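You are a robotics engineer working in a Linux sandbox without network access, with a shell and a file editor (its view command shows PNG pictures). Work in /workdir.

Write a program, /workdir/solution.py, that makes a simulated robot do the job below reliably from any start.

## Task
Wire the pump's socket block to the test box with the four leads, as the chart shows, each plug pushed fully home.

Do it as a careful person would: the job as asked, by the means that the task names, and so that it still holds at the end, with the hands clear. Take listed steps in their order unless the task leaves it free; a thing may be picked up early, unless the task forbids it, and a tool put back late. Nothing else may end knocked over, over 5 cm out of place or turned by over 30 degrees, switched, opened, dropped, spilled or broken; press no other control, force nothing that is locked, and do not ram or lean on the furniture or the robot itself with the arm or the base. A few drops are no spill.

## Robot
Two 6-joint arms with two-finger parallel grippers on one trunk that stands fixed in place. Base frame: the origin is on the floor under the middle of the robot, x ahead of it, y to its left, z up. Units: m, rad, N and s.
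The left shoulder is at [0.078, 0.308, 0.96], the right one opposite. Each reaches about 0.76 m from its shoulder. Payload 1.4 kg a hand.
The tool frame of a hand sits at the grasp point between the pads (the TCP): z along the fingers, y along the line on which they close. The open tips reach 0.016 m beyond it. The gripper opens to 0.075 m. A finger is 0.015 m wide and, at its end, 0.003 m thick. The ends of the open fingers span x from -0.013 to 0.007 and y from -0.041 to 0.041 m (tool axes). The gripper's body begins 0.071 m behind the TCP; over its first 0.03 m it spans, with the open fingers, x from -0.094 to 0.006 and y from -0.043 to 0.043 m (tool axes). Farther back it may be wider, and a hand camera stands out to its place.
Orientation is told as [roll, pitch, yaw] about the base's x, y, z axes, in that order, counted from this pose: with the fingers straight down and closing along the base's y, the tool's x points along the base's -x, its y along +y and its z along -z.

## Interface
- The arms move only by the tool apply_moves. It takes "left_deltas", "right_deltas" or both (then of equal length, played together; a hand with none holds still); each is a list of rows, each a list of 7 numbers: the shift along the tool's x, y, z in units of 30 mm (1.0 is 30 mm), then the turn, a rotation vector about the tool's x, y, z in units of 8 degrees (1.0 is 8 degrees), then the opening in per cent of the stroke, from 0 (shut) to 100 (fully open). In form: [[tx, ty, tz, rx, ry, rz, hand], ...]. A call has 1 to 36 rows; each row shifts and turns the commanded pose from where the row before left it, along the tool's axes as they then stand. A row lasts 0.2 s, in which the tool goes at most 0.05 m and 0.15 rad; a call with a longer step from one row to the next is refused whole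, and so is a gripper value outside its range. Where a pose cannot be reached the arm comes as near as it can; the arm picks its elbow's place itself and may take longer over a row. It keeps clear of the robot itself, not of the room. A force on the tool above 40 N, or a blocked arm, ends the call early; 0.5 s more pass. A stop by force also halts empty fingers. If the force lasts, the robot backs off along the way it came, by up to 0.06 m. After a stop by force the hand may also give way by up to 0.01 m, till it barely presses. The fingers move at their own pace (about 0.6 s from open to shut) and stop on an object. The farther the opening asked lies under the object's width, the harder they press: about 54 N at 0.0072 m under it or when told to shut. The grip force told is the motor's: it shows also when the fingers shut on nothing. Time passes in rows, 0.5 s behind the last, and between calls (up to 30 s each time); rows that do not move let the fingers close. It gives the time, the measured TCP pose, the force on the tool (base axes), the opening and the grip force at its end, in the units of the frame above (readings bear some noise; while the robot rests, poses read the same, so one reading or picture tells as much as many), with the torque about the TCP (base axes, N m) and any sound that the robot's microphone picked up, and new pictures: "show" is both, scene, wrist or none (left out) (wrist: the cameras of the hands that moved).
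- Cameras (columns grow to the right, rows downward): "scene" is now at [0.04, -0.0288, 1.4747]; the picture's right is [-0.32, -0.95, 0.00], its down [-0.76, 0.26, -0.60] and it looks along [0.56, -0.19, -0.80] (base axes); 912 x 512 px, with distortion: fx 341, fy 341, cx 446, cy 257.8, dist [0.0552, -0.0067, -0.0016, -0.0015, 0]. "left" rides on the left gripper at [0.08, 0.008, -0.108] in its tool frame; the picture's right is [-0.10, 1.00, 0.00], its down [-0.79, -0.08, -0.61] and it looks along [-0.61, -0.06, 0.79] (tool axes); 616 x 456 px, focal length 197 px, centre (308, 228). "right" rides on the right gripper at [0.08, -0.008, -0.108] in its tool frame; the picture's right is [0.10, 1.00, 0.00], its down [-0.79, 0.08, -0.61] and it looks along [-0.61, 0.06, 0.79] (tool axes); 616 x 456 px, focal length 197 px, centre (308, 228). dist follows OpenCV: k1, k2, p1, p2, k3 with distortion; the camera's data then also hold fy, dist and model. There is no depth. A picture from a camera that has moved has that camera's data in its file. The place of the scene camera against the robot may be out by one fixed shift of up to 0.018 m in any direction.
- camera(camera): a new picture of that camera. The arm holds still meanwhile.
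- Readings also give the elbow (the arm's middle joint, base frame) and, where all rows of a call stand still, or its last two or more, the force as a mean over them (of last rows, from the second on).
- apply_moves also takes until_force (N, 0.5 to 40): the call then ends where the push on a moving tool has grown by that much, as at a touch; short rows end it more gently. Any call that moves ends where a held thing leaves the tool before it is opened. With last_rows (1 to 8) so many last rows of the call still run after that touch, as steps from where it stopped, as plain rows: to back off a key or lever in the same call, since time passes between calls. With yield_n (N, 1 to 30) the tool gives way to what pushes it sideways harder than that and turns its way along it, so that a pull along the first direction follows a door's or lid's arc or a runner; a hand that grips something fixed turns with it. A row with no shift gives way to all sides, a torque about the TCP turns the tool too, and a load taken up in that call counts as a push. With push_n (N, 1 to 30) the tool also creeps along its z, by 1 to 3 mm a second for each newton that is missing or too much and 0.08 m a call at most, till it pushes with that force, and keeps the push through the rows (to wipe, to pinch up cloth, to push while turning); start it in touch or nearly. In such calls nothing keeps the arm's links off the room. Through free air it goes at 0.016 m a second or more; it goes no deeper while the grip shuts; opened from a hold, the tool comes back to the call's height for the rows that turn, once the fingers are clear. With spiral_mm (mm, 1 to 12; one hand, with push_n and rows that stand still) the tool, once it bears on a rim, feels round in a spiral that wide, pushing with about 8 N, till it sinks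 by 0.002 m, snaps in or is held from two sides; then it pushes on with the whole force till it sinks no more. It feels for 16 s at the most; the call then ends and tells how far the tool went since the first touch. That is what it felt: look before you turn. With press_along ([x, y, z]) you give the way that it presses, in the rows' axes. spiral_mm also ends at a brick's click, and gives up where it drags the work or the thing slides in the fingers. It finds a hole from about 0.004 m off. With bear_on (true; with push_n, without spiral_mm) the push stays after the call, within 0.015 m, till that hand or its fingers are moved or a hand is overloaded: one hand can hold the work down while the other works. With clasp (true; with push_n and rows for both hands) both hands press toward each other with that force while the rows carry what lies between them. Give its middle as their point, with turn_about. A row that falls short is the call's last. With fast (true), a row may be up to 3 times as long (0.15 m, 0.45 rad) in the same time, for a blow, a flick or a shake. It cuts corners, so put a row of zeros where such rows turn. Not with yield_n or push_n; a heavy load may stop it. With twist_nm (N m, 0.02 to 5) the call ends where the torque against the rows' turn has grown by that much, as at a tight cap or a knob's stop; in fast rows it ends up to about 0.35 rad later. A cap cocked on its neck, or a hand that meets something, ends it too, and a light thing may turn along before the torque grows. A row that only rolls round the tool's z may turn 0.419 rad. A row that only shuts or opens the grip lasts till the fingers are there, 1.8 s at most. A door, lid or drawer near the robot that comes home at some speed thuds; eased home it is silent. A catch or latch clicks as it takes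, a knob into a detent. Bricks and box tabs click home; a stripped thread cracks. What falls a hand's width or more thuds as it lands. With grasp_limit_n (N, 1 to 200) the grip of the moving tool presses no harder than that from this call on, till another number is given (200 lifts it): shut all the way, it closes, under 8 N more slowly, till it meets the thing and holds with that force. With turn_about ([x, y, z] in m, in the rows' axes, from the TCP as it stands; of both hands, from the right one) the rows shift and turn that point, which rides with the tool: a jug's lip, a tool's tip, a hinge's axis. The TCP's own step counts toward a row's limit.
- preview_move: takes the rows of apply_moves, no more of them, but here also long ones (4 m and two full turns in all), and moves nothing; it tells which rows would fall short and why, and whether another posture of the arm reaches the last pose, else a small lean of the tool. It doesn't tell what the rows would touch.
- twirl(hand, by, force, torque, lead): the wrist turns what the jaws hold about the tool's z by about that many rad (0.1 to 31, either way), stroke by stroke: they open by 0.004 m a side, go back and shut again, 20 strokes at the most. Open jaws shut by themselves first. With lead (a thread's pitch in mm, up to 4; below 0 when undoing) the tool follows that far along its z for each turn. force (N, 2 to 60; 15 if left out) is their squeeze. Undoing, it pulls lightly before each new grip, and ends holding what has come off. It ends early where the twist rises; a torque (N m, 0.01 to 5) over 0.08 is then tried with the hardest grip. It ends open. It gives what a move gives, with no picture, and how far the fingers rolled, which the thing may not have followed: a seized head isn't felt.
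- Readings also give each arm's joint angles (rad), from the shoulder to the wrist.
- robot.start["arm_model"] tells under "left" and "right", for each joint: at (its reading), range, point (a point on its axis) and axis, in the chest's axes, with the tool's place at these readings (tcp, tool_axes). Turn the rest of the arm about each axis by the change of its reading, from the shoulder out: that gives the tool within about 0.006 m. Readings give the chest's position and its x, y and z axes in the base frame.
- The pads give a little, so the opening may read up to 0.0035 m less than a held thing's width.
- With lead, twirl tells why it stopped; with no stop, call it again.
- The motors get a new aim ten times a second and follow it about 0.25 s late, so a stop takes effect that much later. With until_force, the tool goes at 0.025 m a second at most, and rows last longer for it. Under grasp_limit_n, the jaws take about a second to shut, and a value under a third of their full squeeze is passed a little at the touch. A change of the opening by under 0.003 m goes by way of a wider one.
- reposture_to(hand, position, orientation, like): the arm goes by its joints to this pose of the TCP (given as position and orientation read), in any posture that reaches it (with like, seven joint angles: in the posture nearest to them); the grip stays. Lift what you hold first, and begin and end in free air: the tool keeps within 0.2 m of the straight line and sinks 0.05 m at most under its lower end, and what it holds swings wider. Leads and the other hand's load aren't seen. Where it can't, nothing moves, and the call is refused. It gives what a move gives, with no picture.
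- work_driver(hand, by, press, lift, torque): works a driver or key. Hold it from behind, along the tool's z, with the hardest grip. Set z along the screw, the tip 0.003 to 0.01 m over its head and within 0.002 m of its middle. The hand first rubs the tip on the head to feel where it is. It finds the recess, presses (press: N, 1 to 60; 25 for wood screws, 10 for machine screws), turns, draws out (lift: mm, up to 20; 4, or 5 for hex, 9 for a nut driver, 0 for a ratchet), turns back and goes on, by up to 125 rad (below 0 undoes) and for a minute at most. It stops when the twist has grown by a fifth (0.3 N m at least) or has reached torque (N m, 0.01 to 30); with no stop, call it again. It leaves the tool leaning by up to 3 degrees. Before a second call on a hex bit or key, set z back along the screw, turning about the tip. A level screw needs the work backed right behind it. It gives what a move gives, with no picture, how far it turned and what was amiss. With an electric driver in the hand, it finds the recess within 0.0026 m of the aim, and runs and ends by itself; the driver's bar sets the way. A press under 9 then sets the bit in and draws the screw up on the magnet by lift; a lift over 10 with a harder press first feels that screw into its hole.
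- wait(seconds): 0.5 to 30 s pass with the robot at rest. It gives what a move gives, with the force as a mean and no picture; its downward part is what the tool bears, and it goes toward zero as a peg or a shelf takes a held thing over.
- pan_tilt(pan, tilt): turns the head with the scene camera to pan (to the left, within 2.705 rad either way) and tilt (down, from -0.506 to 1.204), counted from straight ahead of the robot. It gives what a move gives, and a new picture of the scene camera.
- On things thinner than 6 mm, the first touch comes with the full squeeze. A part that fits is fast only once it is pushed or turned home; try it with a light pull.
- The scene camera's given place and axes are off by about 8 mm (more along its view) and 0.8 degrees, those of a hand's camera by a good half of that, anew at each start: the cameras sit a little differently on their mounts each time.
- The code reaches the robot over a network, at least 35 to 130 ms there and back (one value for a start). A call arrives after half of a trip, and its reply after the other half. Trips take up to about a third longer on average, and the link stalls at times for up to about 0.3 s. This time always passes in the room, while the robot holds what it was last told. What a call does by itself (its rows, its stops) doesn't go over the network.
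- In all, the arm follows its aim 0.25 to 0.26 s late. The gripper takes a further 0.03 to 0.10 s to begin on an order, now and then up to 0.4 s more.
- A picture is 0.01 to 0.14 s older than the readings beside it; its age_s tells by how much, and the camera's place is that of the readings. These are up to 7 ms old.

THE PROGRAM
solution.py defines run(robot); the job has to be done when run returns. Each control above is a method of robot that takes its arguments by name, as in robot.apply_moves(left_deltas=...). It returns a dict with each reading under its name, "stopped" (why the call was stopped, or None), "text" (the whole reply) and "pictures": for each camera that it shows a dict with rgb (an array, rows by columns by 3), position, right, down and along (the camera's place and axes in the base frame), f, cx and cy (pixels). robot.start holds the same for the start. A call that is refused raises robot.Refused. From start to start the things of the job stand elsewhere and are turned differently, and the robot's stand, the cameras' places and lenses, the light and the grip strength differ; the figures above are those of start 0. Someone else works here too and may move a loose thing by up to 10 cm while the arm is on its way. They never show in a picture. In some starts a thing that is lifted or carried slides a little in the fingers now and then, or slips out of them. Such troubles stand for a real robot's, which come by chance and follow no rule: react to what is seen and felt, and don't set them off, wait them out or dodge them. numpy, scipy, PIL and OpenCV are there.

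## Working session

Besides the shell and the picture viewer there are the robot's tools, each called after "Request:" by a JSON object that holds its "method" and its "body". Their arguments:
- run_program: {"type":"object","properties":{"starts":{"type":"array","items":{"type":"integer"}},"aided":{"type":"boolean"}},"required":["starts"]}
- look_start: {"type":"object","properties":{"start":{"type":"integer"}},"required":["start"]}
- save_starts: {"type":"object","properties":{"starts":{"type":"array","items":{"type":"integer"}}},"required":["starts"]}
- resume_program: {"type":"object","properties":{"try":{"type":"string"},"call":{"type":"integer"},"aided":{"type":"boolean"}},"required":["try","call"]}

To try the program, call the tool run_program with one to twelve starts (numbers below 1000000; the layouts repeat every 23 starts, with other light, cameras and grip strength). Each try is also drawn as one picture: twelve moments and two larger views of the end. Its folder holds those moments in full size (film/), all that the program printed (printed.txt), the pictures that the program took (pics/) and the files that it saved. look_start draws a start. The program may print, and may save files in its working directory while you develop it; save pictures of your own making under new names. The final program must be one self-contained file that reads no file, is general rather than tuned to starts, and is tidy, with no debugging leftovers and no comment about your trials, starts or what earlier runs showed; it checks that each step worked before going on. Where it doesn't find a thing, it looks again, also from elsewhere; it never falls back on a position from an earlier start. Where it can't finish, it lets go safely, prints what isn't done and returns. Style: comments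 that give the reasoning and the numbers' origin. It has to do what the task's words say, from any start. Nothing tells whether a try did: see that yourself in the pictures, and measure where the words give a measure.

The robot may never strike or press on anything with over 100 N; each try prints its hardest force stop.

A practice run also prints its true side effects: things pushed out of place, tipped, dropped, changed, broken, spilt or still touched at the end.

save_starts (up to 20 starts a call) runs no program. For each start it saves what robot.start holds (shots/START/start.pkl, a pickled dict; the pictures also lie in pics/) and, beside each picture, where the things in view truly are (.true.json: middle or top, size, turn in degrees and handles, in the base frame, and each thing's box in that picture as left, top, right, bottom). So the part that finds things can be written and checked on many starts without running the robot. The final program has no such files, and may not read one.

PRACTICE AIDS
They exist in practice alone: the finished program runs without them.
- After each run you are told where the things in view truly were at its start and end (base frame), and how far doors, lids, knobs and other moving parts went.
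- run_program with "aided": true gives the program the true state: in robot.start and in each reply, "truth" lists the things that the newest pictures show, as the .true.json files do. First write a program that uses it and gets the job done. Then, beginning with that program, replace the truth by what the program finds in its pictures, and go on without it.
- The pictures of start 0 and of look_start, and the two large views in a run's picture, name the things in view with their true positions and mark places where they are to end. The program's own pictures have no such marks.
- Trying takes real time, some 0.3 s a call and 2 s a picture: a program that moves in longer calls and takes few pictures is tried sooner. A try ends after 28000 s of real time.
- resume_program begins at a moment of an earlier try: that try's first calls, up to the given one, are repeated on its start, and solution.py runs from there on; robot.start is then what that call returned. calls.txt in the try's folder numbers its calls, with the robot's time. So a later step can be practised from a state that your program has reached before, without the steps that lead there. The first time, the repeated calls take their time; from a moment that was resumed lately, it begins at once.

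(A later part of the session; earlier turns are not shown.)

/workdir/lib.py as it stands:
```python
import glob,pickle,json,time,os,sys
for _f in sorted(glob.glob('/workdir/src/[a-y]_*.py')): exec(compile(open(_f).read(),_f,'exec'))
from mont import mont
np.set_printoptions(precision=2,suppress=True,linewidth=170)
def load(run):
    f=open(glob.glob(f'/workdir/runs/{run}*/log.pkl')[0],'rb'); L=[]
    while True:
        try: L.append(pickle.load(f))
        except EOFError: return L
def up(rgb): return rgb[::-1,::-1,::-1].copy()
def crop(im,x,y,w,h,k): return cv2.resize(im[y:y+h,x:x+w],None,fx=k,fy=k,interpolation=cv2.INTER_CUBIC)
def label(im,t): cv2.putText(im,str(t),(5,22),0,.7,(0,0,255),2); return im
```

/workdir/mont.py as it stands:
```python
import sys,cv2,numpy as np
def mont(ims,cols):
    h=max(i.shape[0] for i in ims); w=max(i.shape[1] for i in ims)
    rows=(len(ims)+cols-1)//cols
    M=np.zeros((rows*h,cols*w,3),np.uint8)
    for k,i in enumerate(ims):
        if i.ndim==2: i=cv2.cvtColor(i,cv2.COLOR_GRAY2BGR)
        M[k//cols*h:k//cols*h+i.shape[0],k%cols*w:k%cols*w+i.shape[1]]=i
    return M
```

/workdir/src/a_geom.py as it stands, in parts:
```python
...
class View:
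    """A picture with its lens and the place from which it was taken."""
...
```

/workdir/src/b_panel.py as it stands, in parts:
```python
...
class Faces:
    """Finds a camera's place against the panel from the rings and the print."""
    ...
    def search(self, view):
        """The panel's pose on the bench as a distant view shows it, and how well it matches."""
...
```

View /workdir/v/a.png

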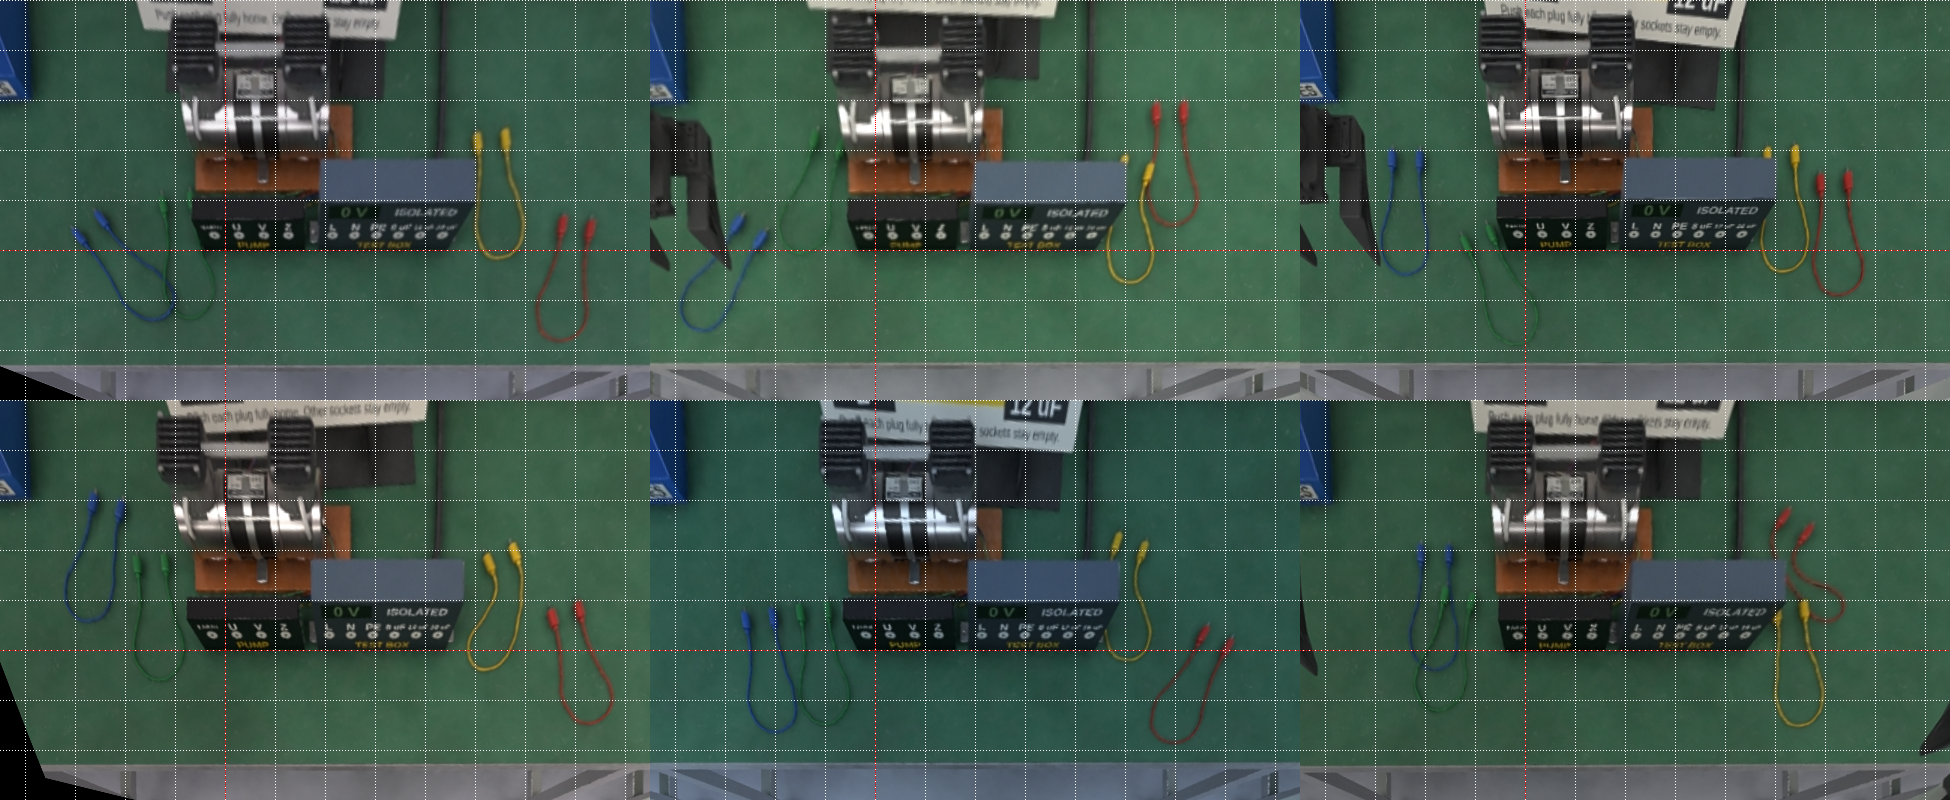

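```bash
cd /workdir
cat > t9.py <<'E'
from lib import *
PS=pickle.load(open('v/panels.pkl','rb'))
res={c:[] for c in ('green','red','blue','yellow')}; tabs=[]
for s in range(40):
    d=pickle.load(open(f'shots/{s}/start.pkl','rb'))
    for cam in ('scene','left','right'):
        v=View(d['pictures'][cam]); im=v.rgb.astype(np.float32)
        hsv=cv2.cvtColor(v.rgb,cv2.COLOR_RGB2HSV); m=(hsv[...,0]>50)&(hsv[...,0]<95)&(hsv[...,1]>50)&(hsv[...,2]>45)
        tab=np.median(im[m],0); tabs.append(tab)
        for t in json.load(open(f'shots/{s}/pics/000_{cam}.true.json'))['things']:
            if 'plug' not in t['name']: continue
            l,tp,r,b=t['box']; p=cv2.GaussianBlur(im,(0,0),.6)[max(tp,0):b+1,max(l,0):r+1].reshape(-1,3)/tab
            c=t['name'].split()[0]
            dd=np.c_[p[:,0]-p[:,1],p[:,2]-p[:,1]]
            k=np.argmax(dd@{'green':[-.8,-.6],'red':[1,0],'yellow':[.5,-.9],'blue':[0,1]}[c])
            res[c].append([*p[k],np.degrees(np.arctan2(dd[k,1],dd[k,0])),np.hypot(*dd[k]),np.hypot(*dd[k])/p[k].mean()])
print(np.percentile(tabs,[0,5,50,95,100],axis=0))
for c,r in res.items(): print(c,len(r));print(np.percentile(r,[3,15,50,85,97],axis=0))
E
python3 t9.py
```

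```text
Traceback (most recent call last):
  File "/workdir/t9.py", line 12, in <module>
    l,tp,r,b=t['box']; p=cv2.GaussianBlur(im,(0,0),.6)[max(tp,0):b+1,max(l,0):r+1].reshape(-1,3)/tab
             ~^^^^^^^
KeyError: 'box'
```

```bash
cd /workdir && ls && cat src/a_geom.py src/b_panel.py
```

```text
dev.py
devlib.py
exp1.py
exp2.py
exp3.py
exp4.py
exp5.py
exp6.py
exp_head.py
kin.py
lib.py
mont.py
pics
runs
shots
show.py
solution.py
src
start0
t1.py
t2.py
t3.py
t4.py
t5.py
t6.py
t7.py
t8.py
t9.py
tr.py
v
import numpy as np
import cv2
from scipy.optimize import least_squares, minimize
from scipy.spatial.transform import Rotation

MM = 0.001
UP = np.array([0.0, 0.0, 1.0])


def turn(vector):
    """Rotation matrix of a rotation vector."""
    return cv2.Rodrigues(np.asarray(vector, float))[0]


def turn_vector(matrix):
    return Rotation.from_matrix(matrix).as_rotvec()


def unit(v):
    return v / np.linalg.norm(v)


def frame(rotation, position):
    """A pose as a 4 x 4 matrix."""
    pose = np.eye(4)
    pose[:3, :3], pose[:3, 3] = rotation, position
    return pose


def carry(pose, points):
    """Points given in a frame, seen from the frame in which its pose is given."""
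    return np.asarray(points) @ pose[:3, :3].T + pose[:3, 3]


def nudged(pose, step):
    """The pose shifted by step[:3] and turned about its own origin by step[3:]."""
    return frame(turn(step[3:]) @ pose[:3, :3], pose[:3, 3] + step[:3])


def gap(pose, goal):
    """The step that nudges pose onto goal."""
    return np.r_[goal[:3, 3] - pose[:3, 3], turn_vector(goal[:3, :3] @ pose[:3, :3].T)]


class View:
    """A picture with its lens and the place from which it was taken."""

    def __init__(self, picture):
        self.rgb = picture["rgb"]
        axes = np.array([picture["right"], picture["down"], picture["along"]]).T
        self.pose = frame(Rotation.from_matrix(axes).as_matrix(), picture["position"])
        self.focal = np.array([picture["f"], picture.get("fy", picture["f"])])
        self.centre = np.array([picture["cx"], picture["cy"]]) - 0.5
        self.dist = np.array(picture.get("dist", np.zeros(5)), float)

    def pixels(self, points, pose=None):
        """Where points appear; what is behind or far beside the lens goes off the picture."""
        pose = self.pose if pose is None else pose
        local = (np.asarray(points) - pose[:3, 3]) @ pose[:3, :3]
        depth = np.maximum(local[..., 2], 1e-4)
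        x, y = local[..., 0] / depth, local[..., 1] / depth
        if self.dist.any():
            k1, k2, p1, p2, k3 = self.dist
            r2 = np.minimum(x * x + y * y, 4.0)
            radial = 1 + r2 * (k1 + r2 * (k2 + r2 * k3))
            x, y = (x * radial + 2 * p1 * x * y + p2 * (r2 + 2 * x * x),
                    y * radial + 2 * p2 * x * y + p1 * (r2 + 2 * y * y))
        return np.clip(np.stack([x, y], -1) * self.focal + self.centre, -3000, 3000)

    def sample(self, image, points):
        """The image's values at a grid of points in the room; zero off the picture."""
        at = self.pixels(points).astype(np.float32)
        return cv2.remap(image, at[..., 0], at[..., 1], cv2.INTER_LINEAR)


# ---------------------------------------------------------------- the socket panel
# The pump's block and the test box stand side by side with their faces in one plane.
# Panel frame: origin in the EARTH socket, x into the sockets, y to the left, z up.
# Figures are measured on straightened close-ups, in mm to the right of EARTH and above it.
BENCH_Z = 0.740
SOCKET_Z = BENCH_Z + 0.0445
SOCKETS = {"EARTH": 0, "U": 44, "V": 88, "Z": 132,
           "L": 211.3, "N": 251.3, "PE": 291.3, "8 uF": 331.3, "12 uF": 371.3, "16 uF": 411.3}
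RING_RADIUS, HOLE_RADIUS = 9.3, 2.4
# The print on the faces: (height of its middle, [(letter, left, right), ...]); 14.4 mm tall.
PRINT = [(20.2, [("U", 37.5, 50)]), (20.2, [("V", 81, 94.5)]), (20.2, [("Z", 126.5, 138)]),
         (20.2, [("L", 205.7, 217)]), (20.2, [("N", 244.2, 257)]),
         (20.2, [("P", 277.7, 289.2), ("E", 292, 304)]),
         (-27.7, [("P", 37.5, 49), ("U", 51.5, 63.5)]), (-27.7, [("M", 66.5, 81), ("P", 84, 95.3)]),
         (-28.3, [("T", 259.5, 271.5), ("E", 273.5, 285)]),
         (-28.3, [("S", 286.5, 298.5), ("T", 299.5, 311.3)]),
         (-28.3, [("B", 318.5, 330.5), ("O", 332, 346.5), ("X", 347.5, 361.5)]),
         (56.0, [("I", 312.5, 315.5), ("S", 317.5, 329.5), ("O", 331, 345)]),
         (56.0, [("T", 372.5, 384), ("E", 385.5, 397), ("D", 399, 411.5)])]
# Pen strokes of each letter, as digit pairs on a grid from 0 to 8, left to right and bottom to top.
STROKES = {"U": "08 02 20 60 82 88", "V": "08 40 88", "Z": "08 88 00 80", "L": "08 00 80",
           "N": "00 08 80 88", "P": "00 08 68 87 85 53 03", "E": "88 08 04 74 04 00 80",
           "M": "00 08 40 88 80", "T": "08 88 48 40", "S": "87 58 28 06 15 73 82 60 30 01",
           "B": "00 08 58 76 54 04 54 82 60 00", "O": "30 02 06 38 58 86 82 50 30",
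           "X": "00 88 44 08 80", "I": "40 48", "D": "00 08 48 86 82 40 00"}
SHEET_LEFT, SHEET_TOP, SHEET_SIZE = -70, 100, (550, 180)


def panel_point(right, up=0.0, out=0.0):
    """Panel coordinates (m) of a place given in mm to the right, up and out of the faces."""
    return np.stack(np.broadcast_arrays(-out * MM, -right * MM, up * MM), -1).astype(float)


def draw_faces(scale):
    """The bright print of the faces, with scale pixels a mm, and the boxes round its landmarks."""
    fine = 8
    sheet = np.zeros((SHEET_SIZE[1] * fine, SHEET_SIZE[0] * fine), np.uint8)

    def at(right, up):
        return round((right - SHEET_LEFT) * fine - 0.5), round((SHEET_TOP - up) * fine - 0.5)

    marks = []
    for right in SOCKETS.values():
        cv2.circle(sheet, at(right, 0), round(RING_RADIUS * fine), 255, -1)
        cv2.circle(sheet, at(right, 0), round(HOLE_RADIUS * fine), 0, -1)
        marks.append((right - 12, right + 12, -12, 11.5))
    for middle, letters in PRINT:
        for letter, left, right in letters:
            line = [at(left + 1.4 + int(a) / 8 * (right - left - 2.8), middle + (int(b) / 8 - 0.5) * 12)
                    for a, b in STROKES[letter].split()]
            cv2.polylines(sheet, [np.array(line)], False, 255, round(2.7 * fine))
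        marks.append((letters[0][1] - 1.5, letters[-1][2] + 1.5, middle - 9.5, middle + 9.5))
    size = (round(SHEET_SIZE[0] * scale), round(SHEET_SIZE[1] * scale))
    return cv2.resize(sheet, size, interpolation=cv2.INTER_AREA).astype(np.float32), marks


def peak(scores):
    """The best score of a match and its (column, row), refined by a parabola."""
    row, column = np.unravel_index(np.argmax(scores), scores.shape)
    if not (0 < row < scores.shape[0] - 1 and 0 < column < scores.shape[1] - 1):
        return 0.0, np.array([column, row], float)
    spot = [index + 0.5 * (a - c) / min(a - 2 * b + c, -1e-9) for index, (a, b, c) in
            ((column, scores[row, column - 1:column + 2]), (row, scores[row - 1:row + 2, column]))]
    return scores[row, column], np.array(spot)


class Faces:
    """Finds a camera's place against the panel from the rings and the print."""
    SCALE = 2

    def __init__(self):
        sheet, self.marks = draw_faces(self.SCALE)
        self.sheet = cv2.GaussianBlur(sheet, (0, 0), 0.8 * self.SCALE)
        rows, columns = np.indices(sheet.shape)
        self.grid = panel_point(SHEET_LEFT + (columns + 0.5) / self.SCALE, SHEET_TOP - (rows + 0.5) / self.SCALE)

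    def straighten(self, view, pose):
        at = view.pixels(self.grid, pose).astype(np.float32)
        # White and yellow print is bright in red; the faces and the green bench are dark in it.
        return cv2.remap(view.rgb[..., 0].astype(np.float32), at[..., 0], at[..., 1], cv2.INTER_CUBIC)

    def matches(self, flat, reach, least):
        """For each landmark, its scores over all shifts up to reach (mm)."""
        n = round(reach * self.SCALE)
        for left, right, bottom, top in self.marks:
            c0, c1 = (round((v - SHEET_LEFT) * self.SCALE) for v in (left, right))
            r0, r1 = (round((SHEET_TOP - v) * self.SCALE) for v in (top, bottom))
            window = flat[r0 - n:r1 + n, c0 - n:c1 + n]
            scores = cv2.matchTemplate(window, self.sheet[r0:r1, c0:c1], cv2.TM_CCOEFF_NORMED)
            middle = self.grid[r0:r1, c0:c1].mean((0, 1))
            if window.std() > 5 and scores.max() > least:
                yield middle, scores

    def locate(self, view, guess, shift=0.01, tilt=0.04):
        """The camera's pose in the panel frame and the number of landmarks that agree, or None.

        guess is the pose expected, shift (m) and tilt (rad) its spread.
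        """
        maps = [s for _, s in self.matches(self.straighten(view, guess), 30, 0.6)]
        if len(maps) < 4:
            return None, 0
        # The shift that most landmarks vote for; the slack lets them differ by perspective.
        votes = sum(cv2.GaussianBlur(cv2.dilate(np.maximum(s - 0.5, 0), np.ones((11, 11))), (0, 0), 3) for s in maps)
        column, row = peak(votes)[1] / self.SCALE - 30
        step = np.r_[-panel_point(column, -row), 0, 0, 0]
        for reach in (8, 4, 2.5):
            pose = nudged(guess, step)
            model, seen = [], []
            for middle, scores in self.matches(self.straighten(view, pose), reach, 0.7):
                score, spot = peak(scores)
                column, row = spot / self.SCALE - reach
                if score > (0.9 if abs(middle[2]) < 0.005 else 0.8) - 0.02 * (reach - 2.5):
                    model.append(middle)
                    seen.append(view.pixels(middle + panel_point(column, -row), pose))
            if len(model) < 4:
                return None, 0
            model, seen = np.array(model), np.array(seen)
            noise = np.where(np.abs(model[:, 2:]) < 0.005, 0.15, 0.3)

            def misfit(x, loosen=reach / 2.5):
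                miss = (view.pixels(model, nudged(guess, x)) - seen) / (noise * loosen)
                return np.r_[(miss / (1 + (miss / 2) ** 2) ** 0.25).ravel(), x[:3] / shift, x[3:] / tilt]

            step = least_squares(misfit, step, x_scale=0.01).x
        pose = nudged(guess, step)
        self.debug = model, view.pixels(model, pose) - seen
        return pose, int((np.linalg.norm(view.pixels(model, pose) - seen, axis=1) < 0.8).sum())

    def search(self, view):
        """The panel's pose on the bench as a distant view shows it, and how well it matches."""
        sheet = cv2.GaussianBlur(self.sheet, (0, 0), 1.5 * self.SCALE)[130:280:4, 80:1012:4]
        model = self.grid[130:280:4, 80:1012:4]
        red = view.rgb[..., 0].astype(np.float32)

        def placed(x):
            return frame(turn([0, 0, x[2]]), [x[0], x[1], SOCKET_Z])

        rows, columns = np.indices((110, 620))
        wall = panel_point(2.0 * columns - 620, 110 - 2.0 * rows)
        found = []
        for ahead in np.arange(0.40, 0.66, 0.05):
            for heading in np.radians(np.arange(-24, 25, 3)):
                plane = placed([ahead, 0, heading])
                scores = cv2.matchTemplate(view.sample(red, carry(plane, wall)), sheet, cv2.TM_CCOEFF_NORMED)
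                row, column = np.unravel_index(np.argmax(scores), scores.shape)
                middle = panel_point(200.0)
                ray = carry(plane, wall[row, column] - model[0, 0] + middle) - view.pose[:3, 3]
                spot = view.pose[:3, 3] + ray * (SOCKET_Z - view.pose[2, 3]) / ray[2] - plane[:3, :3] @ middle
                found.append((scores[row, column], spot[0], spot[1], heading))

        def mismatch(x):
            return -cv2.matchTemplate(view.sample(red, carry(placed(x), model)), sheet, cv2.TM_CCOEFF_NORMED)[0, 0]

        first = np.array(max(found)[1:])
        simplex = first + np.r_[[np.zeros(3)], np.diag([0.004, 0.004, 0.02])]
        best = minimize(mismatch, first, method="Nelder-Mead", options={"initial_simplex": simplex, "xatol": 2e-4})
        return placed(best.x), -best.fun
```

```bash
cd /workdir && cat src/c_arm.py dev.py lib.py show.py tr.py exp_head.py exp6.py; cat t9.py
```

```text
# ---------------------------------------------------------------- the arms
FINGERS_DOWN = np.diag([-1.0, 1.0, -1.0])
JOINTS = [0, 1, 3, 4, 5, 6]  # the third of the seven readings is a dummy
STROKE = 0.075
# Friction holds each joint this far (rad) behind its command, either way round a small bias.
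FRICTION = np.array([0.0035, 0.0185, 0.014, 0.014, 0.0155, 0.009])
FRICTION_BIAS = np.array([0.0, 0.0, -0.005, 0.001, 0.0, 0.0])


def hand_axes(heading, tilt, roll=0.0):
    """Tool axes with the fingers leaning forward by tilt, rolled about the level heading."""
    return turn([0, 0, heading]) @ turn([roll, 0, 0]) @ turn([0, -tilt, 0]) @ FINGERS_DOWN


class Chain:
    """The kinematics of one arm."""

    def __init__(self, model, chest):
        self.rest = np.array(model["at"])[JOINTS]
        self.low, self.high = np.array(model["range"])[JOINTS].T
        self.points = carry(chest, np.array(model["point"])[JOINTS])
        self.axes = np.array([unit(chest[:3, :3] @ a) for a in np.array(model["axis"])[JOINTS]])
        self.tool = chest @ frame(Rotation.from_matrix(np.array(model["tool_axes"]).T).as_matrix(), model["tcp"])

    def forward(self, angles):
        """The tool's pose and its Jacobian (shift of the TCP, then turn, in base axes)."""
        pose, points, axes = np.eye(4), [], []
        for point, axis, angle in zip(self.points, self.axes, angles - self.rest):
            points.append(carry(pose, point))
            axes.append(pose[:3, :3] @ axis)
            rotation = turn(axis * angle)
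            pose = pose @ frame(rotation, point - rotation @ point)
        pose = pose @ self.tool
        return pose, np.r_[np.cross(axes, pose[:3, 3] - np.array(points)).T, np.transpose(axes)]

    def inverse(self, goal, angles):
        """Joint angles for a pose, and whether they reach it."""
        weight = np.array([1, 1, 1, 0.2, 0.2, 0.2])
        for _ in range(40):
            pose, jacobian = self.forward(angles)
            miss, jacobian = gap(pose, goal) * weight, jacobian * weight[:, None]
            if np.linalg.norm(miss) < 5e-5:
                break
            step = jacobian.T @ np.linalg.solve(jacobian @ jacobian.T + 1e-5 * np.eye(6), miss)
            angles = np.clip(angles + step * min(1, 0.4 / np.abs(step).max()), self.low, self.high)
        return angles, np.linalg.norm(miss) < 1e-3


class Arm:
    def __init__(self, robot, side):
        self.robot, self.side = robot, side
        start = robot.start
        chest = frame(Rotation.from_matrix(np.array(start["chest axes"]).T).as_matrix(), start["chest position"])
        self.chain = Chain(start["arm_model"][side], chest)
        self.angles = self.chain.rest
        self.take(start)
        self.command = self.pose.copy()
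        self.opening = STROKE

    def take(self, reply):
        self.reply = reply
        axes = Rotation.from_euler("xyz", reply[self.side + "_orientation"]).as_matrix() @ FINGERS_DOWN
        self.pose = frame(axes, reply[self.side + "_position"])
        self.angles = self.chain.inverse(self.pose, np.array(reply[self.side + "_joint angles"])[JOINTS])[0]
        self.width = reply[self.side + "_width"]
        self.force = np.array(reply[self.side + "_wrist_force"])

    def send(self, commands, **options):
        rows = []
        for command in commands:
            leap = gap(self.command, command)
            for left in range(int(max(np.linalg.norm(leap[:3]) / 0.049, np.linalg.norm(leap[3:]) / 0.145)), -1, -1):
                following = nudged(self.command, gap(self.command, command) / (left + 1))
                step = np.linalg.inv(self.command) @ following
                rows.append([*(step[:3, 3] / 0.03), *(np.degrees(turn_vector(step[:3, :3])) / 8), 100 * self.opening / STROKE])
                self.command = following
        for first in range(0, len(rows), 36):
            self.take(self.robot.apply_moves(**{self.side + "_deltas": np.array(rows[first:first + 36]).tolist()}, **options))
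            if self.reply["stopped"]:
                self.command = self.pose.copy()
                break
        return self.reply

    def plan(self, goals, pace=0.03):
        """Commands that lead the tool along straight lines through the goals, ahead of friction."""
        pose, angles, commands = self.pose, self.angles, []
        lead = self.chain.inverse(self.command, angles)[0] - angles - FRICTION_BIAS
        lead = np.clip(lead, -1.4 * FRICTION, 1.4 * FRICTION)
        for goal in goals:
            step = gap(pose, goal)
            count = int(np.ceil(max(np.linalg.norm(step[:3]) / pace, np.linalg.norm(step[3:]) / min(0.09, 4 * pace), 1)))
            for i in range(1, count + 1):
                ahead = self.chain.inverse(nudged(pose, step * i / count), angles)[0]
                way = np.sign(ahead - angles) * (np.abs(ahead - angles) > 0.0007)
                lead = np.where(way == 0, lead, way * np.maximum(FRICTION, lead * way))
                angles = ahead
                commands.append(self.chain.forward(angles + lead + FRICTION_BIAS)[0])
            pose = goal
        return commands

    def move(self, *goals, pace=0.03, **options):
        commands = self.plan(goals, pace)
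        return self.send(commands + commands[-1:], **options)

    def settle(self, goal, within=0.0012, tries=5):
        for _ in range(tries):
            step = gap(self.pose, goal)
            if np.linalg.norm(step[:3]) < within and np.linalg.norm(step[3:]) < 0.015:
                break
            self.move(goal, pace=0.01)

    def grip(self, opening, **options):
        self.opening = opening
        return self.send([self.command], **options)

    def look(self):
        reply = self.robot.camera(camera=self.side)
        return View(reply["pictures"][self.side])


import pickle as _pk
np.set_printoptions(precision=1,suppress=True,linewidth=200)
class Spy:
    def __init__(s,robot):
        s._r=robot; s.start=robot.start; s.Refused=robot.Refused; s.n=0
        s.f=open('log.pkl','wb'); _pk.dump(('start',{},robot.start),s.f)
    def __getattr__(s,name):
        def call(**kw):
            r=getattr(s._r,name)(**kw); s.n+=1
            _pk.dump((name,kw,r),s.f); s.f.flush(); return r
        return call
def note(*a):
    with open('notes.txt','a') as f: print(*a,file=f)
def st(A,tag,goal=None):
    k=np.r_[[1000]*3,[57.3]*3]
    extra=[l for l in A.reply['text'].split('\n') if not any(l.startswith(p) for p in('time','left','right','chest','head'))]
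    note(A.robot.n,tag,'pos',A.pose[:3,3]*1000,'cmd-pos',gap(A.pose,A.command)*k,'' if goal is None else f'goal-pos {gap(A.pose,goal)*k}','F',A.force,'w',A.width,A.reply['stopped'],extra)
D=np.radians
import glob,pickle,json,time,os,sys
for _f in sorted(glob.glob('/workdir/src/[a-y]_*.py')): exec(compile(open(_f).read(),_f,'exec'))
from mont import mont
np.set_printoptions(precision=2,suppress=True,linewidth=170)
def load(run):
    f=open(glob.glob(f'/workdir/runs/{run}*/log.pkl')[0],'rb'); L=[]
    while True:
        try: L.append(pickle.load(f))
        except EOFError: return L
def up(rgb): return rgb[::-1,::-1,::-1].copy()
def crop(im,x,y,w,h,k): return cv2.resize(im[y:y+h,x:x+w],None,fx=k,fy=k,interpolation=cv2.INTER_CUBIC)
def label(im,t): cv2.putText(im,str(t),(5,22),0,.7,(0,0,255),2); return im
from lib import *
run=sys.argv[1]; L=load(run); sel=[int(a) for a in sys.argv[2:] if a.isdigit()]
ims=[]
for i,(n,kw,r) in enumerate(L):
    if (sel and i not in sel) or (not sel and i==0): continue
    for c,p in r.get('pictures',{}).items():
        im=up(p['rgb']) if c!='scene' else p['rgb'][28:484,148:764,::-1].copy()
        if 'z' in sys.argv and c!='scene': im=crop(im,205,160,206,152,3)
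        ims.append(label(im,f'{i} {c}'))
cv2.imwrite('v/a.png',mont(ims,3))
from lib import *
for i,(n,kw,r) in enumerate(load(sys.argv[1])):
    if n=='camera': print(i,[(x['centre'],x['yaw'],x['tilt']) for x in r['truth'] if 'plug' in x['name'] and x['centre'][2]>.76],end=' ')
def run(robot):
    robot=Spy(robot); F=Faces()
    L=Arm(robot,'left')
    h=D(8); A=hand_axes(h,D(20)); fw=turn([0,0,h])[:,0]
    p=np.array([.579,.242,.747])-0.012*fw
    L.opening=0.04
    g=frame(A,p+[0,0,.06]); L.move(g)
    g=frame(A,p+[0,0,.02]); L.move(g,pace=.01)
    g=frame(A,p+[0,0,.007]); L.move(g,pace=.004); st(L,'down',g)
    L.grip(0); st(L,'shut'); v=L.look()
    mount=np.linalg.inv(L.pose)@v.pose
    # tip: ray through tip pixel meets plane 10.4 mm under TCP
    ray=v.pose[:3,:3]@np.r_[(np.array([615-305.6,455-215.5])-v.centre)/v.focal,1]
    tip=v.pose[:3,3]+ray*(L.pose[2,3]-0.0104-v.pose[2,3])/ray[2]
    plug=np.linalg.inv(L.pose)@frame(turn([0,0,h]),tip+0.003*fw-[0,0,.0024]); note('plug in tool',plug[:3,3]*1000)
    g=frame(A,p+[0,0,.05]); L.move(g,pace=.01)
    g=frame(hand_axes(0,D(20)),[.43,.13,.80]); L.move(frame(g[:3,:3],[.43,.24,.82]),g)
    P=frame(np.eye(3),[.495,.13,SOCKET_Z])
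    def see(tag):
        nonlocal P
        v=L.look(); pose,n=F.locate(v,np.linalg.inv(P)@v.pose)
        if pose is not None: P=v.pose@np.linalg.inv(pose)
        t=np.linalg.inv(P)@L.pose@plug
        tr=[(x['centre'],x['yaw'],x['tilt']) for x in L.robot.last['truth'] if x['name']=='green plug'][:1] if 0 else ''
        note('   ',tag,n,'tip',t[:3,3]*1000,np.degrees(turn_vector(t[:3,:3])),'P',P[:3,3]*1000,np.degrees(turn_vector(P[:3,:3])))
    def at(x,u=44,w=0): return P@frame(np.eye(3),panel_point(u,w,x))@np.linalg.inv(plug)
def run(robot):
    robot=Spy(robot); F=Faces(); K=np.array([80,80,80,10,10,10.])
    for side,u in (('right',290),('left',44)):
        L=Arm(robot,side); home=L.pose
        P=frame(turn([0,0,D(-2)]),[.495,.13,SOCKET_Z])
        L.opening=0.012
        def see(tag):
            nonlocal P
            v=L.look(); pose,n=F.locate(v,np.linalg.inv(P)@v.pose)
            if pose is not None: P=v.pose@np.linalg.inv(pose)
            t=np.linalg.inv(P)@L.pose
            note('   ',tag,n,'tcp',t[:3,3]*1000,'tilt',round(np.degrees(np.arcsin(t[0,2])),1),'F',L.force)
        def at(x,tilt): return P@frame(hand_axes(0,D(tilt)),panel_point(u,9,x))
        L.move(nudged(at(90,25),np.array([0,0,.06,0,0,0])),at(90,25)); see('first')
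        for tilt in (20,30,35,40,45,50):
            L.move(at(80,tilt)); L.move(at(65,tilt),pace=.01)
            for x in range(60,0,-5):
                g=at(x,tilt); L.move(g,pace=.005)
                if gap(L.pose,g)[0]>0.006: break
            see(f'{side} tilt {tilt}')
            L.move(at(80,tilt),pace=.01)
        if side=='right': L.move(nudged(L.pose,np.array([0,0,.08,0,0,0])),home)
    # camera clearance over the bench
    for tilt in (35,45,52,58):
        L.move(frame(hand_axes(0,D(tilt)),[.46,.08,.80]))
        for z in np.arange(.785,.735,-.005):
            g=frame(hand_axes(0,D(tilt)),[.46,.08,z]); L.move(g,pace=.005)
            if gap(L.pose,g)[2]<-0.006: break
        see(f'bench {tilt}')
    L.move(frame(hand_axes(0,D(40)),[.40,.1,.85]))
    R=Arm(robot,'right'); R.take(L.reply); R.command=R.pose.copy()
    R.move(frame(hand_axes(D(40),D(30)),[.38,-.25,.92]),frame(hand_axes(D(90),D(55)),[.40,-.04,.87])); R.look()
from lib import *
PS=pickle.load(open('v/panels.pkl','rb'))
res={c:[] for c in ('green','red','blue','yellow')}; tabs=[]
for s in range(40):
    d=pickle.load(open(f'shots/{s}/start.pkl','rb'))
    for cam in ('scene','left','right'):
        v=View(d['pictures'][cam]); im=v.rgb.astype(np.float32)
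        hsv=cv2.cvtColor(v.rgb,cv2.COLOR_RGB2HSV); m=(hsv[...,0]>50)&(hsv[...,0]<95)&(hsv[...,1]>50)&(hsv[...,2]>45)
        tab=np.median(im[m],0); tabs.append(tab)
        for t in json.load(open(f'shots/{s}/pics/000_{cam}.true.json'))['things']:
            if 'plug' not in t['name']: continue
            l,tp,r,b=t['box']; p=cv2.GaussianBlur(im,(0,0),.6)[max(tp,0):b+1,max(l,0):r+1].reshape(-1,3)/tab
            c=t['name'].split()[0]
            dd=np.c_[p[:,0]-p[:,1],p[:,2]-p[:,1]]
            k=np.argmax(dd@{'green':[-.8,-.6],'red':[1,0],'yellow':[.5,-.9],'blue':[0,1]}[c])
            res[c].append([*p[k],np.degrees(np.arctan2(dd[k,1],dd[k,0])),np.hypot(*dd[k]),np.hypot(*dd[k])/p[k].mean()])
print(np.percentile(tabs,[0,5,50,95,100],axis=0))
for c,r in res.items(): print(c,len(r));print(np.percentile(r,[3,15,50,85,97],axis=0))
```

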